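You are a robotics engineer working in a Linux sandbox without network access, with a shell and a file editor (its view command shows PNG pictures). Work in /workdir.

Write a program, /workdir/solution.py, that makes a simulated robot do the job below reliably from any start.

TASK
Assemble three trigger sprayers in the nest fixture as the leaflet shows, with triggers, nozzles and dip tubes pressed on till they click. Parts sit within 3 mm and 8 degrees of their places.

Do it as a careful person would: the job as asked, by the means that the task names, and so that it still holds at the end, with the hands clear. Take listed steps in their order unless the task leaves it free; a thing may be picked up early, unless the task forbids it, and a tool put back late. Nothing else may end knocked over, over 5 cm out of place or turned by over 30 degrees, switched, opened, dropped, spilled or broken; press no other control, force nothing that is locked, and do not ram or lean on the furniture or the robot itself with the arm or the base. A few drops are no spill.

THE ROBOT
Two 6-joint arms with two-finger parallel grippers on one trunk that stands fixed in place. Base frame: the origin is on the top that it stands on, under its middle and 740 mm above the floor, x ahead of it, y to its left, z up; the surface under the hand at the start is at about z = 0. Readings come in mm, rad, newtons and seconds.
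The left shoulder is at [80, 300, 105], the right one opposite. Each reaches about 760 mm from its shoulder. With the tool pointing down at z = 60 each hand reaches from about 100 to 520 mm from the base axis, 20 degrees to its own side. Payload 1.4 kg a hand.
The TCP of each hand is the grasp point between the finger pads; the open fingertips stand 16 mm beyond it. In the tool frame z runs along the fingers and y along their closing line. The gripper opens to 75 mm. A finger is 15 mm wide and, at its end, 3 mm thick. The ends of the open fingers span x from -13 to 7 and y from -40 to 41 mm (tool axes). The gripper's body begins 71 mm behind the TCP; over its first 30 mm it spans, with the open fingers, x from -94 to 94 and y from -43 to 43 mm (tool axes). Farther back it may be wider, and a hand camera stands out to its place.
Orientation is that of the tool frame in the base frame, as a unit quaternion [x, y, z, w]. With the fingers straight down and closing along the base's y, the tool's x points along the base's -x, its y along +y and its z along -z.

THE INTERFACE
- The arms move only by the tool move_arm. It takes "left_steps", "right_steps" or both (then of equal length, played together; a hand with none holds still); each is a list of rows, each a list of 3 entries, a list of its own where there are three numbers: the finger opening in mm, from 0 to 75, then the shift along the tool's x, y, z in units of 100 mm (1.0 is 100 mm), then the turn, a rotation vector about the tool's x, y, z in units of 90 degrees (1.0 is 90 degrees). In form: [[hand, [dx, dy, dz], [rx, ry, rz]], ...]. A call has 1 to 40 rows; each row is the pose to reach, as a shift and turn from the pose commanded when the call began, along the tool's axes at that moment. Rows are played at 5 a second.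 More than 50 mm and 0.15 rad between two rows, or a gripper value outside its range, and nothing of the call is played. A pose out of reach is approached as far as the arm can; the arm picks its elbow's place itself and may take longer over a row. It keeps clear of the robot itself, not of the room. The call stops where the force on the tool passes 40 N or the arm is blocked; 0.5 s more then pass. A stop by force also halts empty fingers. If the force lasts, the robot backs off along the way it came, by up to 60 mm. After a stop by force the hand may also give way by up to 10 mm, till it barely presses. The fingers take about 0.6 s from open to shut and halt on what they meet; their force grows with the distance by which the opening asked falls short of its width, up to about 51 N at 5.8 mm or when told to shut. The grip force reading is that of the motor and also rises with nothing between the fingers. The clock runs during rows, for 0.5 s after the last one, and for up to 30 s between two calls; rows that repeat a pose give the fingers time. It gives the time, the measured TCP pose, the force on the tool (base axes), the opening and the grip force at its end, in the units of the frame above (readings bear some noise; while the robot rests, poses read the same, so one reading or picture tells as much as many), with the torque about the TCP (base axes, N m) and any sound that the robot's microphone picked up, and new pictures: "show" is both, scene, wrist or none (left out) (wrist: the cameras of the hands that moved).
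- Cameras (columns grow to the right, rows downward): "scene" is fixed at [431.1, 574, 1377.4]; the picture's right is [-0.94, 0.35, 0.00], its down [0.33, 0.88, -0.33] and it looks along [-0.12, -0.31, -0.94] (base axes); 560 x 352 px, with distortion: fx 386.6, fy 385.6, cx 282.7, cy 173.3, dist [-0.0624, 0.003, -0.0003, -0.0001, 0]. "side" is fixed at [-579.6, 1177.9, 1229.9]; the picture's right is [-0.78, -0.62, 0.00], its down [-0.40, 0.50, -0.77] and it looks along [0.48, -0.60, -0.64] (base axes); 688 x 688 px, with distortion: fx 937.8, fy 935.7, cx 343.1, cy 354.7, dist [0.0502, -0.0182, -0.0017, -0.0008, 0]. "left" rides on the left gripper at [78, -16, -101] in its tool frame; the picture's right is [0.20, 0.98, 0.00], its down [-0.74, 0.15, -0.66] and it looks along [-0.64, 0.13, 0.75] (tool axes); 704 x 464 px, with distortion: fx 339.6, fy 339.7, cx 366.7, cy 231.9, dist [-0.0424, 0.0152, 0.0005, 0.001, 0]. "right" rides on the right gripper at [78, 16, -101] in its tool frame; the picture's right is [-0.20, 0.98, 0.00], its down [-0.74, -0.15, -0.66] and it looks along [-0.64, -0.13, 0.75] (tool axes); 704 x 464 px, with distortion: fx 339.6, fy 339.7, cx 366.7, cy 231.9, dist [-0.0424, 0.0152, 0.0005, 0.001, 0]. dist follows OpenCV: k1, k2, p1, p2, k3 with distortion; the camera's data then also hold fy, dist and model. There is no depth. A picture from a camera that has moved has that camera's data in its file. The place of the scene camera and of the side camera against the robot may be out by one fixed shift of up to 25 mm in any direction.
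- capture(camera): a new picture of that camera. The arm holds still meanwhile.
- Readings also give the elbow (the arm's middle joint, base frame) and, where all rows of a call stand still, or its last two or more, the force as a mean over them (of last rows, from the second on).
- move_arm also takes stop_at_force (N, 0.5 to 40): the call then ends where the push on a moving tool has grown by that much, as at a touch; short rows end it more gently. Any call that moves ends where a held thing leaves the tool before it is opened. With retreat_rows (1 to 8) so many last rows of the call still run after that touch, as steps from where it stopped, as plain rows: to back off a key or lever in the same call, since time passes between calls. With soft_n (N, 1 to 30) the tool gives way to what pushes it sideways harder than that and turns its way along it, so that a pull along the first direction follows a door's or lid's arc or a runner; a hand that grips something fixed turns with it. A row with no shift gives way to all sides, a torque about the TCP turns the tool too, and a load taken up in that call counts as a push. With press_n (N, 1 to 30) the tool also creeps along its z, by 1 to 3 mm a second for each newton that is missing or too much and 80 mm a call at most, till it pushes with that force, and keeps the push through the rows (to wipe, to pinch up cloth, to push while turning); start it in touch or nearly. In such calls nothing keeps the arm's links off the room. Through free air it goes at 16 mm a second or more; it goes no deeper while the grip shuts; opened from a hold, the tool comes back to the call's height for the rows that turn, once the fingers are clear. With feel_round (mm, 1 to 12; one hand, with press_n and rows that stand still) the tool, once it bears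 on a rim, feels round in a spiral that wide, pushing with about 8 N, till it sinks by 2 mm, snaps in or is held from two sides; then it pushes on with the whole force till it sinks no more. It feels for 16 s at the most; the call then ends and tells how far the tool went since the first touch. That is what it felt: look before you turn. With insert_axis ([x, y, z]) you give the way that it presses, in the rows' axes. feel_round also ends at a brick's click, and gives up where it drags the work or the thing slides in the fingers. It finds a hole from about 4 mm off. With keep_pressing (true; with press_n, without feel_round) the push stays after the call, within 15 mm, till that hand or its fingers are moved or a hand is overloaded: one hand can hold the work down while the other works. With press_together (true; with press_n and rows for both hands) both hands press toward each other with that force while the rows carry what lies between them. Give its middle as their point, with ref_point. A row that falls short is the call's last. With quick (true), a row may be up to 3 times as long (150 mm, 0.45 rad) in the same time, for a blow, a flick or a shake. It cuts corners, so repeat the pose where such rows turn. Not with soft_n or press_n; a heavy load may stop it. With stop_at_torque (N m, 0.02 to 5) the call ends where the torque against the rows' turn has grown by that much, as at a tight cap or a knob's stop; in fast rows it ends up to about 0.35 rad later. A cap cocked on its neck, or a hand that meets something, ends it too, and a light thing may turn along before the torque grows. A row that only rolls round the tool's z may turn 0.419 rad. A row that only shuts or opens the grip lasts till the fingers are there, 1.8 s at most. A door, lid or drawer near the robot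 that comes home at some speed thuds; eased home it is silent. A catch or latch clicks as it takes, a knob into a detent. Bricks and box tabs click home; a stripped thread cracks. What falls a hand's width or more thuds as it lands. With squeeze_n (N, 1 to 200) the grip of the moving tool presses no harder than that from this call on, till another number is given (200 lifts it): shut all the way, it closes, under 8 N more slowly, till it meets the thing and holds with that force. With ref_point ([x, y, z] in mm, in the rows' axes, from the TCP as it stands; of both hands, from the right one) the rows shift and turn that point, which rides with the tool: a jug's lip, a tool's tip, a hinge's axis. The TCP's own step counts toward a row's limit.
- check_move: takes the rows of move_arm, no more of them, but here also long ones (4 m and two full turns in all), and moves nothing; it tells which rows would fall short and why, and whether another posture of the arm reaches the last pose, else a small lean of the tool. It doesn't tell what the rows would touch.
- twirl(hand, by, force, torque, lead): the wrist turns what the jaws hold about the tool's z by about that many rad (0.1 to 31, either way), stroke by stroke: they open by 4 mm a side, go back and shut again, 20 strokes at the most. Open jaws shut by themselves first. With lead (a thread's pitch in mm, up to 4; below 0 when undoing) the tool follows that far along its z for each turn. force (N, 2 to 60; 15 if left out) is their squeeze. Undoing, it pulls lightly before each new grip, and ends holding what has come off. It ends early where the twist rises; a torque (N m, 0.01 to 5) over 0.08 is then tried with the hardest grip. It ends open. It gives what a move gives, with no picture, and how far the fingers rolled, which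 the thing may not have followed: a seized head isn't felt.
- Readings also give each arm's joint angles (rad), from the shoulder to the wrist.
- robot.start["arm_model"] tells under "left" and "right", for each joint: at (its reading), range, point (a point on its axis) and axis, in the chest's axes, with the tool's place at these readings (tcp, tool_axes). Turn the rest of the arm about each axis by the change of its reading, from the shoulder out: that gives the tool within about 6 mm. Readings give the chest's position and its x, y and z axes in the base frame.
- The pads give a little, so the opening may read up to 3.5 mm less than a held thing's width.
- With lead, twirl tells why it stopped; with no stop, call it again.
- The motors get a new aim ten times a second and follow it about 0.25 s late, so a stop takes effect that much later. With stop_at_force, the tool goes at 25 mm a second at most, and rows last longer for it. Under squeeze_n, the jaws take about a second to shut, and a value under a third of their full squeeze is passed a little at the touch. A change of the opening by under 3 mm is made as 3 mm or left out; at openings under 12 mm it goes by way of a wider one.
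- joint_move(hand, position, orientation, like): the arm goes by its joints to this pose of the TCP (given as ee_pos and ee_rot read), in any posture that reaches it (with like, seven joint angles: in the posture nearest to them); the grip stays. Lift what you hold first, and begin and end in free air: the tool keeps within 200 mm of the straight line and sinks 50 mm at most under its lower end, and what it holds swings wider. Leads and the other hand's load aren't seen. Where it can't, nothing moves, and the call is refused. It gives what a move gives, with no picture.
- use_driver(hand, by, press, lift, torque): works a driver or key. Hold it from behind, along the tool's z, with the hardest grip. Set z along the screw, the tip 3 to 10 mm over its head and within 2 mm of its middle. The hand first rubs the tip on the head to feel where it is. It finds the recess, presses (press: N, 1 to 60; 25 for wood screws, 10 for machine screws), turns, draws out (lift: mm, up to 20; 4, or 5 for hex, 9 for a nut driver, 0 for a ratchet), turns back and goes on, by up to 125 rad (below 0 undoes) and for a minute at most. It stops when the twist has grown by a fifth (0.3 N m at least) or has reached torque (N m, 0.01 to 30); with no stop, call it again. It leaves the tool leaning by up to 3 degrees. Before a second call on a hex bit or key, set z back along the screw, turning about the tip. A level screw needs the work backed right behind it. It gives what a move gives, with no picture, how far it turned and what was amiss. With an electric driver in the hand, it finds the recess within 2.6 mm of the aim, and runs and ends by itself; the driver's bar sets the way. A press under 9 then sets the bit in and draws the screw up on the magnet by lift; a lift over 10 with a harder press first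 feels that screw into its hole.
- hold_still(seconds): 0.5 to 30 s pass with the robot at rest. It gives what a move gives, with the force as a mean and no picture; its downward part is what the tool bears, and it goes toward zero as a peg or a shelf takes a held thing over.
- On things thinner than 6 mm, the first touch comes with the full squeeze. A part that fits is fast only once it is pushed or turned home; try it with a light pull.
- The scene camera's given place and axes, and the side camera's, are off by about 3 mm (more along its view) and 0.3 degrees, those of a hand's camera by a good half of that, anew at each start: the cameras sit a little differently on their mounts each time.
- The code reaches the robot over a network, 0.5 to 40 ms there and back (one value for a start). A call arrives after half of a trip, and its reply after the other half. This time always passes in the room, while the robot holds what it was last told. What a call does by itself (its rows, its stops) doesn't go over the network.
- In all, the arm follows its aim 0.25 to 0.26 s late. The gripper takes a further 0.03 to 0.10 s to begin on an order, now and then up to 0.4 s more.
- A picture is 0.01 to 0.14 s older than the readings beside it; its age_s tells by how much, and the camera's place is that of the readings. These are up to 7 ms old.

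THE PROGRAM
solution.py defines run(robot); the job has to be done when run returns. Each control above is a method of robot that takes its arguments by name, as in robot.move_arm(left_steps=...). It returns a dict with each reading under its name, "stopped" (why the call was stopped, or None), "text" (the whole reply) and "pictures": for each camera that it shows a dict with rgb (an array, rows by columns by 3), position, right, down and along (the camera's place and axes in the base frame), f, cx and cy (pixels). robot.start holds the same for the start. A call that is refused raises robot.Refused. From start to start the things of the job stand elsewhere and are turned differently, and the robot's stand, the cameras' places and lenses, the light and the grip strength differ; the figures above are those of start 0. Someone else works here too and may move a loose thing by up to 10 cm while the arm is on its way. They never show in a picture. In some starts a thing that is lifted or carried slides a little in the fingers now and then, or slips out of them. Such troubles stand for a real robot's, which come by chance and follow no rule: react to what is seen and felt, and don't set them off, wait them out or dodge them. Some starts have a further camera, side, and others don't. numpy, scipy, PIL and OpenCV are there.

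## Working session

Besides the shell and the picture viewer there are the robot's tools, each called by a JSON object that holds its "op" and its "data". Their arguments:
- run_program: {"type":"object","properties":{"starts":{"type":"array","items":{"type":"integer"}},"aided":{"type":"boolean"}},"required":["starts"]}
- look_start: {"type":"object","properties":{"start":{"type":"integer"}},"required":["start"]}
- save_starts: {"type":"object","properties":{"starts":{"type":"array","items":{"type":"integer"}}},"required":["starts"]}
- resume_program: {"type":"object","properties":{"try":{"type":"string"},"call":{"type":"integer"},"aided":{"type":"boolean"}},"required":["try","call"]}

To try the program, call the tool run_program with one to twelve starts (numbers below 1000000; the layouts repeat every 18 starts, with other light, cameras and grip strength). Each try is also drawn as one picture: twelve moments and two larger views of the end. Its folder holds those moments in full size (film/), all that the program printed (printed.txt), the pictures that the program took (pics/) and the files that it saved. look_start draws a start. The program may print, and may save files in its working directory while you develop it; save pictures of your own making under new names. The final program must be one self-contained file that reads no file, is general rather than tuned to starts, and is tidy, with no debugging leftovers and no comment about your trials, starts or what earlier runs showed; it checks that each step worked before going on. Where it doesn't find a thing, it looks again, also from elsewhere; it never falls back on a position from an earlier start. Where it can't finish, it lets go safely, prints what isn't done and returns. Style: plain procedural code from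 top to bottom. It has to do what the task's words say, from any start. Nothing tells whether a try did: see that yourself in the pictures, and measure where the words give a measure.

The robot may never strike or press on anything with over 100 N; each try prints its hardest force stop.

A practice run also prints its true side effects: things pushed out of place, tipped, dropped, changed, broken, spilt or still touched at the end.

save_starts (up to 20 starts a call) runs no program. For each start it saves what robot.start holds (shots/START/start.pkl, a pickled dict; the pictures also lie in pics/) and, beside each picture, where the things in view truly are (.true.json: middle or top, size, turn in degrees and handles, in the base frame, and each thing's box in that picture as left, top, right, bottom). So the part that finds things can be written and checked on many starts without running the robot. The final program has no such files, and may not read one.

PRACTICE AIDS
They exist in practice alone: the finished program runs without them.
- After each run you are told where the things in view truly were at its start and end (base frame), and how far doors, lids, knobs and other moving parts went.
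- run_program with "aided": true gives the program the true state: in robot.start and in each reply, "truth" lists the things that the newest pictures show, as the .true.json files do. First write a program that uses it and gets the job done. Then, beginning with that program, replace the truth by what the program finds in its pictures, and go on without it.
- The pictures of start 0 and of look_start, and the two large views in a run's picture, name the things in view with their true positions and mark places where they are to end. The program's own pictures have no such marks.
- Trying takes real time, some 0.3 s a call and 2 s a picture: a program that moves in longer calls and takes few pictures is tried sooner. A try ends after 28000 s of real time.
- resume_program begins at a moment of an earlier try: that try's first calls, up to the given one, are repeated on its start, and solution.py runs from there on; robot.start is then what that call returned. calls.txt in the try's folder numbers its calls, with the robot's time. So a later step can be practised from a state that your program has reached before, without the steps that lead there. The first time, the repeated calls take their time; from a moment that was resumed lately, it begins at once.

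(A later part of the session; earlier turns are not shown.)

```bash
cd /workdir && cat src/d_see.py src/e_space.py
```

```text
# ---------------------------------------------------------------- pictures

BLUR = 0.25                     # pixels by which a whole outline may seem to swell or shrink


def new_thing(kind, pose, mm=10.0, rad=0.2):
    """A thing's pose is fitted about its home, to which it is held as firmly as told."""
    return Record(kind=kind, shape=SHAPES[kind], pose=pose, home=pose, nest=None, level=False,
                  firm=np.diag(spread(mm, rad) ** -2.0), by_colour="finger" not in kind)


def fingers_at(tool, width):
    return [new_thing(kind, tool @ shift(y=side * width / 2), 1e-3, 1e-5)
            for kind, side in (("finger+", 1), ("finger-", -1))]


def camera_pose(raw):
    T = shift(*raw["position"])
    T[:3, :3] = Rotation.from_matrix(
        np.transpose([raw["right"], raw["down"], raw["along"]])).as_matrix()
    return T


def colour_maps(rgb, clear):
    """How much each pixel looks like each material, judged against the table's blue."""
    logs = np.log(cv2.GaussianBlur(rgb.astype(np.float32), (0, 0), 1.1) + 8)
    samples = logs[clear][::7]
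    hue = 2 * samples[:, 0] - 1.4 * samples[:, 1] - 0.6 * samples[:, 2]
    table = samples[hue < np.percentile(hue, 3) + 0.16]
    red, green, blue = np.moveaxis(logs - np.median(table, 0), 2, 0)
    warm, tint = red - blue, (red + blue) / 2 - green

    def ramp(values, low, high):
        return np.clip((values - low) / (high - low), 0, 1)

    solid = ramp(warm + 2.5 * tint, 0.08, 0.28)
    pale = ramp(tint, 0.02, 0.045) * ramp(green - warm, -0.7, -0.5)
    cream = ramp(warm - 3 * tint, 0.34, 0.44) * ramp(green, -0.8, -0.5)
    light = solid * ramp(tint, 0.2, 0.12) * np.max([pale, cream, ramp(green, 0.15, 0.35)], 0)
    maps = {"solid": solid, "violet": ramp(tint, 0.12, 0.36), "light": light}
    return {name: (255 * values).astype(np.uint8) for name, values in maps.items()}


def new_view(arm, raw):
    smooth = cv2.GaussianBlur(raw["rgb"].astype(np.float32), (0, 0), 0.7)
    gx = cv2.Scharr(smooth, cv2.CV_32F, 1, 0).astype(np.int16)
    gy = cv2.Scharr(smooth, cv2.CV_32F, 0, 1).astype(np.int16)
    view = Record(arm=arm, q=arm.q, width=arm.width, terms=error_terms(arm, arm.q, arm.way),
                  rgb=raw["rgb"], gx=gx, gy=gy, grain=max(np.median(length(gx[::4, ::4])), 12.0),
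                  size=np.array(raw["rgb"].shape[1::-1]), centre=np.array([raw["cx"], raw["cy"]]),
                  focal=np.array([raw["f"], raw.get("fy", raw["f"])]),
                  lens=np.array(raw.get("dist", np.zeros(5)), float))
    place_camera(view)
    view.clear = ~silhouette(view, own_fingers(view), 4)
    view.clear[int(CLEAR_ROWS * view.size[1]):] = False
    view.colours = colour_maps(view.rgb, view.clear)
    return view


def cameras_at(arm, views, errors):
    """Where the arm's model has the views' cameras, for each row of errors."""
    q = np.array([view.q + errors @ view.terms.T for view in views])
    return base_pose(arm, errors) @ tool_at(arm, q) @ arm.mount


def place_camera(view):
    arm = view.arm
    view.pose = view.home = hand_at(arm, view.q + view.terms @ arm.error) @ arm.mount
    J = jacobian(arm, view.q, view.home[:3, 3])
    view.firm = np.linalg.inv(J @ J.T * 0.0012 ** 2 + np.diag(spread(0.2, 0.0007) ** 2))


def project(view, points):
    """Pixels of points that are given in the camera's frame."""
    z = np.maximum(points[..., Z], 1.0)
    x, y = np.clip(points[..., X] / z, -1.6, 1.6), np.clip(points[..., Y] / z, -1.6, 1.6)
    k1, k2, p1, p2, k3 = view.lens
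    r = x * x + y * y
    gain = 1 + r * (k1 + r * (k2 + r * k3)) + 2 * (p1 * y + p2 * x)
    return np.stack([x * gain + p2 * r, y * gain + p1 * r], -1) * view.focal + view.centre


def pixels(view, points):
    return project(view, apply(inv(view.pose), points))


def rays(view, spots):
    K = np.diag([*view.focal, 1.0])
    K[:2, 2] = view.centre
    flat = cv2.undistortPoints(np.array(spots, float).reshape(-1, 1, 2), K, view.lens)[:, 0]
    return unit(np.column_stack([flat, np.ones(len(flat))]))


def value_at(image, spots):
    """The image's values at the given pixels; zero outside it."""
    u, v = np.rint(spots[..., 0]).astype(int), np.rint(spots[..., 1]).astype(int)
    inside = (u >= 0) & (u < image.shape[1]) & (v >= 0) & (v < image.shape[0])
    return image[v * inside, u * inside] * inside


def silhouette(view, things, grow=0):
    mask = np.zeros(view.size[::-1], np.uint8)
    for thing in things:
        for solid in thing.shape.solids:
            points = apply(inv(view.pose) @ thing.pose, solid)
            if len(points) <= 16:
                points = np.linspace(points, points[:, None], 9).reshape(-1, 3)
            points = points[np.abs(points[:, :2]).max(1) < 1.6 * points[:, Z]]
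            if len(points):
                outline = cv2.convexHull(np.rint(16 * project(view, points)).astype(np.int32))
                cv2.fillConvexPoly(mask, outline, 1, cv2.LINE_8, 4)
    return cv2.dilate(mask, None, iterations=grow) > 0


def own_fingers(view):
    return fingers_at(view.pose @ inv(view.arm.mount), view.width)


def hidden(thing, eye, points, slack):
    """Which points lie behind the thing, shrunk by slack, as seen from the eye."""
    back = inv(thing.pose)
    eye = apply(back, [eye])[0]
    lines = apply(back, points) - eye
    out = np.zeros(len(points), bool)
    centre = thing.shape.middle - eye
    nearest = lines * np.clip(lines @ centre / (lines ** 2).sum(1), 0, 1)[:, None]
    near = np.flatnonzero(length(nearest - centre) < thing.shape.radius + 2)
    for planes in thing.shape.planes if len(near) else ():
        rate = lines[near] @ planes[:, :3].T
        rate[np.abs(rate) < 1e-9] = 1e-9
        t = -(planes[:, :3] @ eye + planes[:, 3] + slack) / rate
        out[near] |= np.where(rate < 0, t, 0).max(1) < np.where(rate > 0, t, 1).min(1).clip(max=1)
    return out


def facing(view, thing):
    """How squarely the two faces beside each edge sample look at the camera."""
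    form = thing.shape
    toward = unit((inv(thing.pose) @ view.pose)[:3, 3] - form.points)
    return (toward * form.n1).sum(1), (toward * form.n2).sum(1)


def visible_edges(view, thing, others):
    """Indices of the thing's edge samples that should show in the picture."""
    form = thing.shape
    a, b = facing(view, thing)
    index = np.flatnonzero((a * b < 0) | (form.sharp & (np.minimum(a, b) > 0.12)))
    spots = pixels(view, apply(thing.pose, form.points[index]))
    index = index[((spots > 3) & (spots < view.size * [1, CLEAR_ROWS] - 4)).all(1)]
    for other in [thing] + [o for o in others if o is not thing]:
        if len(index):
            points = apply(thing.pose, form.points[index])
            index = index[~hidden(other, view.pose[:3, 3], points, 0.15)]
    return index


def find_edges(view, thing, others, scope):
    """The picture's strongest edges within scope pixels of each visible edge sample.

    A wide search goes by the outline of the thing's colour alone, which is never ambiguous.
    """
    form = thing.shape
    index = visible_edges(view, thing, others)
    wide = scope > 3.5 and thing.by_colour
    if wide and len(index):
        eye = view.pose[:3, 3]
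        beside = apply(thing.pose, form.points[index] + 0.8 * (form.n1 + form.n2)[index])
        behind = beside + 300 * unit(beside - eye)
        alike = [o for o in [thing, *others] if o.kind in VIOLET or thing.kind not in VIOLET]
        index = index[~np.any([hidden(o, eye, behind, 0) for o in alike], 0)]
    if len(index) < 10:
        return None
    spots = pixels(view, apply(thing.pose, form.points[index]))
    ahead = pixels(view, apply(thing.pose, (form.points + form.along)[index])) - spots
    along = unit(ahead)
    across = along[:, ::-1] * [-1, 1]
    offsets = np.arange(-scope - 0.5, scope + 0.6, 0.5)
    probe = (spots[:, None] + offsets[:, None] * across[:, None]).astype(np.float32)
    beyond = pixels(view, apply(thing.pose, (form.points + form.n1 + form.n2)[index])) - spots
    side = np.sign((across * beyond).sum(1))
    if wide:
        outward = (across * side[:, None])[:, None]
        colour = view.colours["violet" if thing.kind in VIOLET else "solid"]
        power = sum(share * cv2.remap(colour, (probe + far * outward).astype(np.float32), None,
                                      cv2.INTER_LINEAR, borderMode=cv2.BORDER_REPLICATE)
                    for far, share in ((-2, 1.0), (-0.7, 1.0), (0.7, -1.0), (2, -1.0), (4, -0.5)))
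        power, skew, grain = np.maximum(power, 0), 0, 35
    else:
        gx, gy = (cv2.remap(g, probe, None, cv2.INTER_CUBIC) for g in (view.gx, view.gy))
        rise = gx * across[:, 0, None, None] + gy * across[:, 1, None, None]
        skew = length(gx * along[:, 0, None, None] + gy * along[:, 1, None, None])[:, 1:-1]
        power, grain = length(rise) * (rise.sum(2) * form.shade[index, None] >= 0), view.grain
    left, mid, right = power[:, :-2], power[:, 1:-1], power[:, 2:]
    peaks = np.where((mid >= left) & (mid > right) & (skew < 0.5 * mid), mid, 0)
    offsets = offsets[1:-1] + 0.25 * (left - right) / np.minimum(left - 2 * mid + right, -1e-6)
    best = np.argsort(-peaks, 1)[:, :3]
    peaks, offsets = np.take_along_axis(peaks, best, 1), np.take_along_axis(offsets, best, 1)
    peaks = peaks * (peaks > np.maximum(2.2 * grain, 0.3 * peaks[:, :1]))
    span = np.minimum(length(ahead) / 3, 1)
    return Record(view=view, thing=thing, index=index, spots=spots, across=across, span=span,
                  offsets=np.where(peaks > 0, offsets, 1e3),
                  outline=side * (np.prod(facing(view, thing), 0)[index] < 0),
                  weights=span[:, None] * peaks ** 2 / (peaks ** 2 + (7 * grain) ** 2))


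def edge_misses(found):
    """For each sample: pixels to the nearest edge, its weight, and the slope in space."""
    view = found.view
    points = apply(found.thing.pose, found.thing.shape.points[found.index])
    seen = apply(inv(view.pose), points)
    misses = ((project(view, seen) - found.spots) * found.across).sum(1)[:, None] - found.offsets
    pick = np.arange(len(points)), np.abs(misses).argmin(1)
    flat = found.across * view.focal / seen[:, Z:]
    slope = np.column_stack([flat, -(flat * seen[:, :2]).sum(1) / seen[:, Z]])
    return misses[pick], found.weights[pick], slope @ view.pose[:3, :3].T, points


def in_sight(view, thing):
    x, y, z = apply(inv(view.pose) @ thing.pose, [thing.shape.middle])[0]
    size = thing.shape.radius
    return (abs(x) < 1.2 * z + 1.6 * size and -0.8 * z - 1.3 * size < y < 0.45 * z + 1.1 * size
            and length([x, y, z]) < 500 + size)


def all_edges(views, things, others, scope):
    found = []
    for view in views:
        around = list({id(t): t for t in [*things, *others] if in_sight(view, t)}.values())
        around += own_fingers(view)
        found += [find_edges(view, t, around, scope) for t in things if in_sight(view, t)]
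    return [f for f in found if f]


def adjust(views, things, scopes, others=(), arms=(), steady=False):
    """Fit the things' poses to the pictures, with the given arms' errors and the cameras' poses.

    Steady cameras stay where they are.
    """
    nodes = [*views, *things]
    slot = {id(node): np.arange(6) + 6 * k for k, node in enumerate(nodes)}
    count = len(ERROR_MEAN)
    slot.update({id(arm): np.arange(count) + 6 * len(nodes) + count * k
                 for k, arm in enumerate(arms)})
    size = 6 * len(nodes) + count * len(arms)
    before = [view.pose for view in views]
    for scope in scopes:
        edges = all_edges(views, things, others, scope)
        for scale in (scope / 2, scope / 3, scope / 4):
            terms, slopes = [], {}
            for arm in arms:
                terms.append((slot[id(arm)], np.eye(count), (arm.error - ERROR_MEAN) / ERROR_SPREAD))
                own = [view for view in views if view.arm is arm]
                trials = arm.error + 0.01 * ERROR_SPREAD * np.eye(count + 1, count, -1)
                for view, cameras in zip(own, cameras_at(arm, own, trials)):
                    view.home = cameras[0]
                    slopes[id(view)] = gap(cameras[1:], cameras[0]).T / 0.01
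            for k, node in enumerate(nodes):
                columns, J = slot[id(node)], np.eye(6)
                if id(node) in slopes:
                    columns = np.concatenate([columns, slot[id(node.arm)]])
                    J = np.hstack([J, -slopes[id(node)]])
                root = np.linalg.cholesky(node.firm).T
                home = before[k] if steady and k < len(views) else node.home
                terms.append((columns, root @ J, root @ gap(node.pose, home)))
            for found in edges:
                miss, weight, slope, points = edge_misses(found)
                weight = weight / (1 + (miss / scale) ** 2) ** 2
                root = np.sqrt(weight * 30 / (30 + weight.sum())) / max(0.4 * scale, 0.25)
                J = np.hstack([slope, np.cross(points - found.thing.pose[:3, 3], slope),
                               -slope, -np.cross(points - found.view.pose[:3, 3], slope)])
                rows = np.column_stack([J, miss]) * root[:, None]
                swell = BLUR * found.outline * root + 1e-9
                rows -= np.outer(swell, swell @ rows) * (1 - (1 + swell @ swell) ** -0.5) / (
                    swell @ swell)
                terms.append((np.concatenate([slot[id(found.thing)], slot[id(found.view)]]),
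                              rows[:, :-1], rows[:, -1]))
            H, b = np.zeros((size, size)), np.zeros(size)
            for columns, J, miss in terms:
                H[np.ix_(columns, columns)] += J.T @ J
                b[columns] += J.T @ miss
            step = -np.linalg.solve(H, b)
            for node in nodes:
                node.pose = nudge(node.pose, step[slot[id(node)]])
            for arm in arms:
                set_error(arm, arm.error + ERROR_SPREAD * step[slot[id(arm)]])
    for view, pose in zip(views, before if steady else ()):
        view.pose = pose


def edge_share(views, thing, others=()):
    """The share of the thing's visible edges that the pictures bear out, and how many show."""
    hits = total = 0.0
    for found in all_edges(views, [thing], others, 1.5):
        hits += found.span @ (np.abs(found.offsets).min(1) < 0.9)
        total += found.span.sum()
    return hits / max(total, 1e-9), total


# ---------------------------------------------------------------- calibration

def fit_mount(arm, views):
    """Find how the camera sits on the hand from the outlines of its own fingers."""
    given = arm.mount
    firm = np.diag(spread(4, 0.003) ** -2.0)
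    for scope in (14, 9, 5, 3, 2):
        edges = []
        for view in views:
            local = Record(**{**vars(view), "pose": arm.mount})
            fingers = fingers_at(np.eye(4), view.width)
            edges += [find_edges(local, finger, fingers, scope) for finger in fingers]
        for scale in (scope / 2, scope / 3, scope / 4):
            H, b = firm.copy(), firm @ gap(arm.mount, given)
            for found in filter(None, edges):
                found.view.pose = arm.mount
                miss, weight, slope, points = edge_misses(found)
                weight = weight / (1 + (miss / scale) ** 2) ** 2 / (2 * scale) ** 2
                J = -np.hstack([slope, np.cross(points - arm.mount[:3, 3], slope)])
                H += J.T @ (J * weight[:, None])
                b += J.T @ (miss * weight)
            arm.mount = nudge(arm.mount, -np.linalg.solve(H, b))


def rough_calibration(arm, views):
    """Find the joint offsets at which the lines of sight to matched features meet."""
    sift = cv2.SIFT_create(900, contrastThreshold=0.015)
    features = []
    for view in views:
        clear = cv2.erode(view.clear.astype(np.uint8), None, iterations=6)
        keys, looks = sift.detectAndCompute(view.rgb, clear)
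        features.append((rays(view, [k.pt for k in keys]), looks) if len(keys) > 8 else None)
    pairs = []
    for i, j in zip(*np.triu_indices(len(views), 1)):
        if features[i] and features[j]:
            matches = cv2.BFMatcher().knnMatch(features[i][1], features[j][1], 2)
            matches = [m for m, second in matches if m.distance < 0.75 * second.distance]
            pairs += [(i, j, *features[i][0][m.queryIdx], *features[j][0][m.trainIdx],
                       min(1, 20 / len(matches))) for m in matches]
    if len(pairs) < 40:
        return
    pairs = np.array(pairs)
    first, second = pairs[:, :2].astype(int).T
    for scale in np.geomspace(0.06, 0.002, 24):
        trials = arm.error + 0.01 * ERROR_SPREAD * np.eye(7, len(ERROR_MEAN), -1)
        cameras = cameras_at(arm, views, trials)
        a = np.einsum("nkij,nj->kni", cameras[first, :, :3, :3], pairs[:, 2:5])
        b = np.einsum("nkij,nj->kni", cameras[second, :, :3, :3], pairs[:, 5:8])
        base = np.swapaxes(unit(cameras[second, :, :3, 3] - cameras[first, :, :3, 3]), 0, 1)
        misses = (np.cross(a, base) * b).sum(2) / np.hypot(
            length(np.cross(a, base)), length(np.cross(b, base)) + 1e-6)
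        J = (misses[1:] - misses[0]) / 0.01
        weight = pairs[:, 8] / (1 + (misses[0] / scale) ** 2) ** 2 / (2 * scale) ** 2
        step = np.zeros(len(ERROR_MEAN))
        step[:6] = np.linalg.solve(J * weight @ J.T + np.eye(6), J @ (misses[0] * weight)
                                   + ((arm.error - ERROR_MEAN) / ERROR_SPREAD)[:6])
        set_error(arm, arm.error - step * ERROR_SPREAD)
    for view in views:
        place_camera(view)

# ---------------------------------------------------------------- keeping clear

MAP_CORNER, MAP_SIZE = np.array([-300, -800]), np.array([1200, 1800])
MARGINS = (1.5, 3, 6, 13)       # sideways room that the height maps allow for
LEVERS = np.array([300, 300, 300, 150, 120, 60])    # about how far each joint moves the hand
PARKED = (65, 230, 165, 10)


def skin(solid, spacing):
    """Points spread over the faces and edges of a convex solid."""
    hull = ConvexHull(np.array(solid, float))
    mix = np.array([(a, b, 24 - a - b) for a in range(25) for b in range(25 - a)]) / 24
    points = (mix @ hull.points[hull.simplices]).reshape(-1, 3)
    planes = np.unique(hull.equations.round(2) + 0.0, axis=0, return_index=True)[1]
    faces = np.abs(points @ hull.equations[planes, :3].T + hull.equations[planes, 3]) < 0.01
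    points, kept = points[np.argsort(-faces.sum(1), kind="stable")], []
    while len(points):
        kept.append(points[0])
        points = points[length(points - points[0]) > spacing]
    return np.array(kept)


def finger_skin():
    levels = [rect(back, front, inner, outer, z) for z, back, front, inner, outer in FINGER]
    return np.vstack([levels[0], skin(levels[0] + levels[1], 5), skin(levels[1] + levels[4], 10)])


FINGER_SKIN = finger_skin()
PALM_SKIN = np.vstack([skin(box(-96, 12, -47, 47, -100, -60), 14),
                       skin(box(-80, -8, -36, 36, -200, -100), 20),
                       skin(box(10, 72, -28, 28, -128, -108), 16),
                       skin(box(70, 102, -32, 32, -126, -93), 12)])
BALL = unit(np.array(box(-1, 1, -1, 1, -1, 1) + ring(0, 0, 0, 1, count=4) + [(0, 0, -1)]))


def height_map(things):
    """The height of the tallest thing over each square mm of the table."""
    heights = np.zeros(MAP_SIZE, np.uint8)
    for thing in things:
        for solid, planes in zip(thing.shape.solids, thing.shape.planes):
            cells = apply(thing.pose, solid)[:, :2] - MAP_CORNER
            low, high = np.clip([cells.min(0), cells.max(0) + 2], 0, MAP_SIZE).astype(int)
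            x, y = np.ogrid[low[X]:high[X], low[Y]:high[Y]]
            top, bottom = 255.0, -1.0
            for a, b, c, d in planes @ inv(thing.pose):
                z = (0.3 - d - a * (x + MAP_CORNER[X]) - b * (y + MAP_CORNER[Y]))
                if c > -1e-3:
                    top = np.minimum(top, z / max(c, 1e-3))
                else:
                    bottom = np.maximum(bottom, z / c)
            patch = heights[low[X]:high[X], low[Y]:high[Y]]
            patch[:] = np.maximum(patch, np.where(top >= np.minimum(bottom, 255), top, 0))
    return heights


def obstacles(job, without=None):
    """Height maps of all that is known, widened by each of the margins."""
    heights = np.maximum(job.floor, height_map([p for p in job.parts if p is not without]))
    return np.array([cv2.dilate(heights, (np.hypot(*np.ogrid[-13:14, -13:14]) <= margin)
                                .astype(np.uint8)) for margin in MARGINS])


def cells_of(points):
    cells = np.clip((points[..., :2] - MAP_CORNER + 0.5).astype(int), 0, MAP_SIZE - 1)
    return cells[..., X], cells[..., Y]


def headroom(maps, arm, q, opening, load=None):
    """How far the hand stays above things, for each row of joint angles and each margin."""
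    frames = [arm.base @ frame for frame in links(arm, q)]
    fingers = FINGER_SKIN + np.reshape(opening, (-1, 1, 1)) * [0, 0.5, 0]
    fine = apply(frames[6], np.hstack([fingers, fingers * [1, -1, 1]]))
    fine[..., Z] -= np.tile(np.interp(FINGER_SKIN[:, Z], (-60, TIP), (3, 0)), 2)
    if load is not None:
        fine = np.hstack([fine, apply(frames[6], load)])
    coarse = np.hstack([apply(frames[6], PALM_SKIN)]
                       + [frames[k][:, None, :3, 3] + 42 * BALL for k in (3, 4)])
    here, there = cells_of(fine), cells_of(coarse)
    rooms = np.minimum([(fine[..., Z] - heights[here]).min(1) for heights in maps], np.repeat(
        [(coarse[..., Z] - heights[there]).min(1) - 2 for heights in maps[2:]], 2, 0))
    local = apply(inv(frames[1]) @ frames[6], PALM_SKIN[::2])
    local[..., Z] -= np.clip(local[..., Z], 0, UPPER_ARM)
    return np.where(length(local).min(1) > 48, rooms, -99).T


def way_cost(maps, arm, stops, opening, load, ends):
    """The length of a way through joint angles, plus a toll where it comes close to things."""
    size = np.abs(np.diff(stops, axis=0)) @ LEVERS
    q = np.vstack([np.linspace(a, b, int(s / 16) + 2) for a, b, s in zip(stops, stops[1:], size)])
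    tools = hand_at(arm, q)
    apart = np.min([length(gap(tools, end) * spread(1, 100)) for end in ends], 0)
    room = headroom(maps, arm, q, opening, load)[np.arange(len(q)), np.digitize(apart, (8, 20, 45))]
    return size.sum() + 1000 * max(0, (np.minimum(0.25 * apart, 14) - room).max())


def raised(arm, q):
    """Postures above the given one and nearer to the shoulder."""
    T = hand_at(arm, q)
    foot = shift(60, 300 * arm.side) @ turn(Z, -arm.side * q[0])
    out, _, z = (inv(foot) @ T)[:3, 3]
    level = foot @ turn(Y, np.pi - np.array([20, 45]) * DEG) @ turn(Z, -arm.side * q[5])
    options = []
    for pull, height in ((0, z + 35), (0, 115), (40, 125), (0, 150), (100, 150), (out - 260, 165)):
        poses = np.array([T, *level])
        poses[:, :3, 3] = T[:3, 3] - pull * foot[:3, X] + [0, 0, max(0, height - z)]
        options += [option for option in reach(arm, poses) if leeway(option) > 0.08][:2]
    return options


def travel(job, arm, goal, opening=None):
    """Go to the given joint angles round whatever stands in the way, with the other arm parked."""
    if leeway(goal - arm.error[:6]) < -0.15:
        return False
    for other in job.arms:
        if other is not arm:
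            park(job, other)
    maps = obstacles(job)
    start = true_joints(arm)
    arm.opening = arm.opening if opening is None else opening
    load = arm.load and apply(arm.load.held, arm.load.shape.points[::8])
    common = max(arm.opening, arm.width), load, hand_at(arm, [start, goal])
    best = way_cost(maps, arm, [start, goal], *common), [goal]
    if best[0] > np.abs(goal - start) @ LEVERS + 1:
        ups, downs = ([(0, end)] + [(way_cost(maps, arm, [end, q], *common), q)
                                    for q in raised(arm, end)] for end in (start, goal))
        ways = [(a + b, np.abs(up - down) @ LEVERS, up, down) for a, up in ups for b, down in downs]
        for cost, size, up, down in sorted(ways, key=lambda way: way[0] + way[1]):
            if cost + size < best[0]:
                cost += way_cost(maps, arm, [up, down], *common)
                best = min(best, (cost, [up, down, goal]), key=lambda way: way[0])
    note("travel", arm.name, round(best[0]), len(best[1]))
    arm.parked = False
    return follow(job, arm, best[1])


def park(job, arm):
    if not arm.parked:
        arm.parked = True
        travel(job, arm, posture(arm, *PARKED))
        arm.parked = True
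```

```bash
cd /workdir && cat src/g_parts.py src/h_survey.py
```

```text
# ---------------------------------------------------------------- finding the parts

def resting(kind, *turns):
    """Poses of a part on the floor with its middle over the origin, from (pitch, roll) pairs."""
    form = SHAPES[kind]
    poses = np.array([turn(Y, pitch * DEG) @ turn(X, roll * DEG) for pitch, roll in turns])
    poses = poses @ shift(*-form.middle)
    return shift(z=-apply(poses, form.corners)[..., Z].min(1)) @ poses


RESTS = {"body": resting("body", (0, 0), (-27.3, 0), (2.2, 90), (2.2, -90), (90, 0), (-90, 0)),
         "tube": resting("tube", (-2.6, 0), (0, 0)),
         "trigger": resting("trigger", (-33.5, 0), (0, 90), (0, -90), (15.5, 180), (0, 0), (90, 0)),
         "nozzle": resting("nozzle", (0, 0), (90, 0), (0, 180)),
         "piston": resting("piston", (0, 0), (90, 0), (0, 180))}
LEANS = {kind: resting(kind, *[(pitch, roll) for pitch in range(-75, 76, 15) for roll in rolls])
         for kind, rolls in (("body", range(0, 360, 45)), ("trigger", range(0, 360, 30)),
                             ("nozzle", (0, 45, 135, 180)), ("piston", (0, 180)), ("tube", (0,)))}


def own_colour(kind):
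    return "violet" if kind in VIOLET else "light"


def evidence(view, kind, known):
    """For each pixel: above 0 where it speaks for a new part of this kind, below where against."""
    known = [thing for thing in known if in_sight(view, thing)]
    colour = view.colours[own_colour(kind)] / np.float32(255)
    if kind in VIOLET:
        alike = [thing for thing in known if thing.kind in (*VIOLET, "leaflet")]
    else:
        alike = [thing for thing in known if thing.kind not in (*VIOLET, *TRAYS)]
        plain = np.maximum(view.colours["solid"] / np.float32(255) - view.colours["violet"] / 128, 0)
        colour = np.maximum(colour, 0.8 * plain * ~silhouette(view, known, 2))
    signs = 2 * colour - 1
    return np.where(silhouette(view, alike, 2), np.minimum(signs, 0.1), signs).astype(np.float32)


def unhidden(view, points, known):
    shown = np.ones(len(points), bool)
    for thing in known:
        if in_sight(view, thing):
            shown &= ~hidden(thing, view.pose[:3, 3], points, 0)
    return shown


def clearest_views(views, place, known, count):
    """The views that show a place best, and from different sides."""
    points = place + 10 * BALL * [1, 1, 0.4]
    weights = np.array([view_weight(view, points).mean() for view in views])
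    for k in np.flatnonzero(weights):
        weights[k] = (view_weight(views[k], points) * unhidden(views[k], points, known)).mean()
    sides = unit(np.array([view.pose[:3, 3] for view in views]) - place)
    chosen = []
    while len(chosen) < count and weights.max() > 0.08:
        k = weights.argmax()
        chosen.append(views[k])
        weights = weights * np.minimum(1, 0.6 + length(sides - sides[k])) * (np.arange(len(views)) != k)
    return chosen


def likely_places(job, views, signs, kind, fresh):
    """Places where the pictures agree on something of the part's colour, best first."""
    points = table_grid(3)
    height, size = {"body": (22, 7), "tube": (13, 2), "piston": (9, 1)}.get(kind, (8, 2))
    points[..., Z] = job.floor[cells_of(points)]
    possible = (job.table[cells_of(points)] & (points[..., Z] < 56)).ravel()
    points[..., Z] += np.where((points[..., Z] < 2) & (kind == "tube"), 5, height)
    flat = points.reshape(-1, 3)
    marks = [value_at(signs[id(view.rgb)] * view.clear, pixels(view, flat)) for view in views]
    some = np.flatnonzero((np.max(marks[-fresh:], 0) > 0.3) & possible)
    total, weight = np.zeros((2, len(flat)))
    for view, mark in zip(views, marks):
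        share = view_weight(view, flat[some]) ** 2
        share[share > 0] *= unhidden(view, flat[some][share > 0], job.furniture + job.parts)
        total[some] += share * (mark[some] + 0.3)
        weight[some] += share
    votes = cv2.GaussianBlur((total / (weight + 0.08)).clip(0).reshape(points.shape[:2]), (0, 0),
                             size / 2)
    places = []
    while votes.max() > 0.3 and len(places) < 12:
        places.append(flat[votes.argmax()])
        votes[length((points - places[-1])[..., :2]) < 12 + 3 * size] = 0
    return places


def edge_layers(view, signs, low, high):
    """Part of a picture as edge strengths in eight directions, and its colour's evidence."""
    size = tuple((high - low).tolist())

    def cut(image):
        return cv2.warpAffine(image, np.array([[1.0, 0, -low[0]], [0, 1, -low[1]]]), size)

    gx, gy = cut(view.gx).astype(np.float32), cut(view.gy).astype(np.float32)
    rises = [length(gx * np.cos(a) + gy * np.sin(a)) for a in np.arange(8) * np.pi / 8]
    layers = []
    for k in range(8):
        power = np.maximum(rises[k] - 1.5 * rises[k - 4] - view.grain, 0)
        layers.append(power / (power + 8 * view.grain))
    return np.array([cv2.GaussianBlur(cv2.dilate(layer, None), (0, 0), 1)
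                     for layer in [*layers, cut(signs)]]), cut


def guesses(job, views, signs, kind, place, rests):
    """For each turn and rest, the pose near a place that best matches the pictures; best first."""
    form = SHAPES[kind]
    yaws = turn(Z, np.arange(0, 360, 4 if kind == "tube" else 10) * DEG)
    poses = (yaws[:, None] @ rests).reshape(-1, 4, 4)
    poses = shift(*place[:2], job.floor[cells_of(place)]) @ poses
    x, y, step = {"body": (22, 22, 2.2), "tube": (54, 3.6, 1.8),
                  "trigger": (18, 18, 1.8)}.get(kind, (9.6, 9.6, 1.2))
    moves = apply(yaws.repeat(len(rests), 0),
                  np.mgrid[-x:x + 1:step, -y:y + 1:step, 0:1].reshape(3, -1).T)
    lower = cv2.erode(job.floor, None, iterations=5)
    level, upper = (heights[cells_of(place + moves)].astype(float)
                    for heights in (lower, cv2.dilate(lower, None, iterations=7)))
    if np.any(upper > level + 1):
        moves, level = np.hstack([moves, moves]), np.hstack([level, upper])
    moves[..., Z] = level - job.floor[cells_of(place)] + 8 * (level == 6) * (kind == "tube")
    order = np.random.default_rng(0).permutation(len(form.points))
    scores = np.zeros(moves.shape[:2])
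    for view in views:
        toward = unit((inv(poses) @ view.pose)[:, :3, 3] - form.middle)
        a, b = toward @ form.n1[order].T, toward @ form.n2[order].T
        shows = (a * b < 0) | (form.sharp[order] & (np.minimum(a, b) > 0.12))
        index = order[np.argsort(~shows, 1, kind="stable")[:, :70]]
        spots = pixels(view, apply(poses, form.points[index]))
        ahead = pixels(view, apply(poses, (form.points + form.along)[index])) - spots
        layer = np.rint(np.arctan2(ahead[..., 0], -ahead[..., 1]) * 8 / np.pi).astype(int) % 8
        middles = apply(poses, [form.middle])
        slides = np.rint(pixels(view, middles + moves) - pixels(view, middles)).astype(int)
        spots = np.rint(spots).astype(int)
        low = spots.min((0, 1)) + slides.min((0, 1))
        high = spots.max((0, 1)) + slides.max((0, 1)) + 1
        layers, cut = edge_layers(view, signs[id(view.rgb)], low, high)
        around = place + 0.5 * form.radius * BALL * [1, 1, 0]
        front = [t for t in job.furniture + job.parts if t.kind in (*RESTS, "body tray", "fixture")
                 and hidden(t, view.pose[:3, 3], around, 0).any()]
        clear = cut((view.clear & ~silhouette(view, front)).astype(np.uint8))
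        layers = np.where(clear, layers[:8] + 0.25 * layers[8], 0.25).astype(np.float32)
        stride = [1, high[0] - low[0]]
        cells = (layer * clear.size + (spots - low) @ stride).astype(np.int32)
        weight = 0.2 + view_weight(view, place + 10 * BALL).mean()
        for k in range(len(poses)):
            scores[k] += weight * layers.take(cells[k, :, None] + slides[k] @ stride).mean(0)
    best = moves[np.arange(len(poses)), scores.argmax(1)]
    return (shift(*best.T) @ poses)[np.argsort(-scores.max(1))]


def difference(kind, A, B):
    """The angle between two poses of a part, as far as its symmetry lets it show."""
    if kind == "nozzle":
        return np.min([angle_between(A, B @ turn(Z, k * np.pi / 2)) for k in range(4)], 0)
    if kind in ("piston", "tube"):
        axis = Z if kind == "piston" else X
        return np.arccos(np.clip((A[..., :3, axis] * B[..., :3, axis]).sum(-1), -1, 1))
    return angle_between(A, B)


def belief(views, part, known, signs=None):
    """How well the pictures bear a part out.

    That is the share of its edges that show, less the shares of wrong colour within it,
    of its own colour round it, and of edges within it that it doesn't have.
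    """
    others = [thing for thing in known if thing is not part]
    tally, whole, seen = np.zeros(4), np.full(4, 1e-6), False
    for found in all_edges(views, [part], others, 1.5):
        view, nearest = found.view, np.abs(found.offsets).min(1)
        seen |= value_at(view.clear, pixels(view, apply(part.pose, part.shape.points)))
        inside = silhouette(view, [part]).astype(np.uint8)
        wider = cv2.dilate(inside, None, iterations=2)
        rim = (cv2.dilate(inside, None, iterations=5) > wider) & view.clear
        rows, columns = np.nonzero(wider)
        far = length((inv(view.pose) @ part.pose @ shift(*part.shape.middle))[:3, 3])
        points = apply(view.pose, rays(view, np.column_stack([columns, rows])) * far)
        shown = unhidden(view, points, others) & view.clear[rows, columns]
        spots = rows[shown], columns[shown]
        core = cv2.erode(inside, None)[spots] > 0
        lacking = view.colours["violet" if part.kind in VIOLET else "solid"][spots] < 100
        lacking |= (view.colours["violet"][spots] > 128) & (part.kind not in VIOLET)
        lacking &= (view.colours["light"][spots] < 128) | (part.kind != "nozzle")
        drawn = np.zeros_like(inside)
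        drawn[tuple(np.rint(found.spots[nearest < 2]).astype(int).T[::-1])] = 1
        stray = core & (cv2.dilate(drawn, None, iterations=2)[spots] == 0) & (part.kind != "tube")
        energy = length(view.gx[spots]) ** 2 + length(view.gy[spots]) ** 2
        own = signs[id(view.rgb)] if signs else evidence(view, part.kind, others)
        tally += (found.span @ (nearest < 0.9), lacking[core].sum(), (own[rim] > 0.3).sum(),
                  energy[stray].sum())
        whole += found.span.sum(), core.sum(), rim.sum(), energy.sum()
    return tally / (whole + [4, 0, 0, 0]) @ [min(1, np.mean(seen) / 0.6), -1, -1, -1]


def fit_part(views, kind, pose, known, level, signs=None):
    """Refine a guess, either freely or keeping its height and tilt, and judge the result."""
    part = new_thing(kind, pose, 4, 0.15)
    if level:
        part.firm = np.diag(np.array([6, 6, 0.3, 0.003, 0.003, 0.2]) ** -2.0)
    loose = [Record(**{**vars(view), "home": view.pose, "firm": view.firm / 6}) for view in views]
    adjust(loose, [part], (6 if kind in VIOLET else 3.5, 3.5, 2.5, 2), known)
    part.level, part.belief = level, belief(loose, part, known, signs) + 0.05 * level
    return part


def possible(job, part):
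    """Whether the part lies on something, and not in it."""
    points = apply(part.pose, part.shape.points)
    above = points[:, Z] - job.floor[cells_of(points)]
    depths = np.max([np.full(len(points), -9.0)] + [
        depth_in(planes, apply(inv(other.pose), points)) for other in job.parts if other is not part
        for planes in other.shape.planes], 0)
    return (min(above.min(), -depths.max()) < 2.5 and np.percentile(above, 6) > -2.5
            and np.mean(depths > -0.5) < 0.2)


def identify(job, views, signs, kind, place):
    """The part of this kind that best explains the pictures at a place, with its belief."""
    known = job.furniture + job.parts
    best = Record(belief=0.0)
    for rests in (RESTS[kind], LEANS[kind]):
        poses = guesses(job, views, signs, kind, place, rests)
        for _ in range(4):
            for level in (True, False) if rests is RESTS[kind] and kind != "tube" else (False,):
                part = fit_part(views, kind, poses[0], known, level, signs)
                if part.belief > best.belief and possible(job, part):
                    best = part
            if best.belief > 0.75 and best.pose[Z, Z] > 0.8:
                return best
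            alike = length(poses[:, Z, :3] - poses[0, Z, :3]) < 0.1
            poses = poses[(difference(kind, poses, poses[0]) > 25 * DEG)
                          & ~(alike & (kind == "nozzle") & (abs(poses[0, Z, Z]) > 0.9))]
        if not 0.12 < best.belief < 0.6:
            break
    return best


def missing(job, kind):
    return 3 - sum(part.kind == kind for part in job.parts)


def find_racked_tubes(job, views):
    for rack in [thing for thing in job.furniture if thing.kind == "rack"]:
        for y in (-48, 0, 48):
            known, hub = job.furniture + job.parts, apply(rack.pose, [(50, y, 20)])[0]
            near = clearest_views(views, hub, known, 3)
            tube = fit_part(near, "tube", rack.pose @ shift(63.3, y, 20), known, True)
            note("racked", 0, 0, (inv(rack.pose) @ tube.pose)[X, 3], tube.belief)
            if tube.belief > 0.4 and missing(job, "tube") and possible(job, tube):
                job.parts.append(tube)


def find_parts(job, views, kind, fresh=0):
    """Add the unknown parts of a kind that show in the views, or in the last fresh ones."""
    tried, doubtful = [], []
    if kind == "tube" and missing(job, kind):
        find_racked_tubes(job, views)
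    while missing(job, kind):
        known = job.furniture + job.parts
        signs = {id(view.rgb): evidence(view, kind, known) for view in views}
        for place in likely_places(job, views, signs, kind, fresh):
            near = clearest_views(views, place, known, 3)
            if near and all(length(place - other) > 8 for other in tried):
                tried.append(place)
                doubtful.append(identify(job, near, signs, kind, place))
                doubtful[-1].belief -= 0.08 * (len(near) == 1)
                note("candidate", kind, place, len(near), doubtful[-1].belief)
                if doubtful[-1].belief > 0.55:
                    break
        doubtful = sorted((part for part in doubtful if part.belief > 0.36 and possible(job, part)),
                          key=lambda part: part.belief)
        if not doubtful:
            return
        job.parts.append(doubtful.pop())


# ---------------------------------------------------------------- looking round

SWEEP = ([(swing, 260, 135, 0, 0, 75) for swing in (50, 20, -10, -35, -60)]
         + [(swing, 270, 150, 8, roll, opening) for swing, roll, opening in
            ((-55, -50, 45), (-30, 50, 45), (-15, -70, 15), (10, 70, 15), (35, -50, 30))])
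OUTLOOKS = [(swing, out, up, lean, roll) for swing in range(-90, 131, 20)
            for out, up, lean in ((150, 130, -20), (190, 135, -25), (200, 160, 0), (280, 110, -12),
                                  (330, 135, 3), (400, 115, 5), (470, 125, 18), (520, 120, 28))
            for roll in (-100, -50, 0, 50, 100)]
FURNITURE = ("leaflet", "parts tray", "fixture", "rack", "body tray")


def look(job, arm):
    set_fingers(job, arm, arm.opening, 1, show="wrist")
    return new_view(arm, job.reply["pictures"][arm.name])


def search_area(job, place, size):
    """Points over the table, each with a wish to see it that fades with its distance from place."""
    points = table_grid(20).reshape(-1, 3)
    points[:, Z] = job.floor[cells_of(points)] + 8.0
    shoulder = np.hypot(points[:, X] - 60, np.abs(points[:, Y]) - 300)
    points = points[(points[:, Z] < 64) & (shoulder < 680) & (shoulder > 70)]
    return Record(points=points, wish=1 / (1 + (length(points - place) / size) ** 4))


def mark_seen(job, area, view):
    weight = view_weight(view, area.points) * unhidden(view, area.points, job.furniture + job.parts)
    area.wish *= 1 - np.clip(1.6 * weight, 0, 0.85)


def look_further(job, area):
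    """Take the picture that shows most of what is still to be seen."""
    maps = np.maximum(obstacles(job), 80)
    options = []
    for arm in job.arms:
        q = np.array([posture(arm, *outlook) for outlook in OUTLOOKS])
        q = q[leeway(q - arm.error[:6]) > 0.08]
        for goal in q[headroom(maps, arm, q, 75)[:, -1] > 5]:
            view = Record(**{**vars(arm.sample), "pose": hand_at(arm, goal) @ arm.mount})
            shown = np.clip(1.6 * view_weight(view, area.points), 0, 0.85)
            way = np.abs(goal - arm.q) @ LEVERS + 600 * arm.parked
            options.append((shown @ area.wish / (3000 + way), arm, goal, shown))
    _, arm, goal, shown = max(options, key=lambda option: option[0])
    area.wish *= 1 - 0.4 * shown
    travel(job, arm, goal, 75)
    view = look(job, arm)
    mark_seen(job, area, view)
    return view


def take_stock(job, views, fresh):
    """Find what isn't known yet, and calibrate the arms on all that is."""
    count = len(job.furniture)
    for kind in FURNITURE:
        if all(thing.kind != kind for thing in job.furniture):
            job.furniture += filter(None, [find_furniture(views, job.furniture, kind)])
    fixed = [thing for thing in job.furniture if thing.kind in FURNITURE[1:]]
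    scopes = (14, 9, 6, 3.5, 2.5, 2) if len(job.furniture) > count else (6, 3.5, 2)
    adjust(views, fixed + job.parts, scopes, job.furniture, job.arms)
    if len(job.furniture) > count:
        leaflet = [thing for thing in job.furniture if thing.kind == "leaflet"]
        adjust(views, leaflet, (14, 8, 5), job.furniture, steady=True)
    job.floor, job.table = height_map(job.furniture), table_top(views)
    for kind in RESTS:
        find_parts(job, views, kind, fresh)
    adjust(views, fixed + job.parts, (3.5, 2.5, 2), job.furniture, job.arms)
    job.floor = height_map(job.furniture)


def survey(job):
    """Sweep both cameras over the table, then look further until everything is found."""
    for arm in job.arms:
        follow(job, arm, [posture(arm, 0, 260, 150, 5), posture(arm, *PARKED)], rest=0)
        arm.parked = True
    views = []
    for arm in job.arms:
        own = []
        for *outlook, opening in SWEEP:
            travel(job, arm, posture(arm, *outlook), opening)
            own.append(look(job, arm))
        fit_mount(arm, own[::2])
        rough_calibration(arm, own)
        arm.sample = own[0]
        views += own
    take_stock(job, views, len(views))
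    area = search_area(job, (250, 150, 0), 520)
    for view in views:
        mark_seen(job, area, view)
    for _ in range(6):
        note("stock", [t.kind for t in job.furniture], [missing(job, kind) for kind in RESTS])
        if len(job.furniture) > len(FURNITURE) and not any(missing(job, kind) for kind in RESTS):
            break
        views += [look_further(job, area) for _ in range(4)]
        take_stock(job, views, 4)


def search(job, kind, place, views=()):
    """Look for the missing parts of a kind, near the given place first."""
    views, area = list(views), search_area(job, place, 130)
    for view in views:
        mark_seen(job, area, view)
    for _ in range(20):
        if views:
            find_parts(job, views, kind, 1)
        if not missing(job, kind):
            return
        views.append(look_further(job, area))
```

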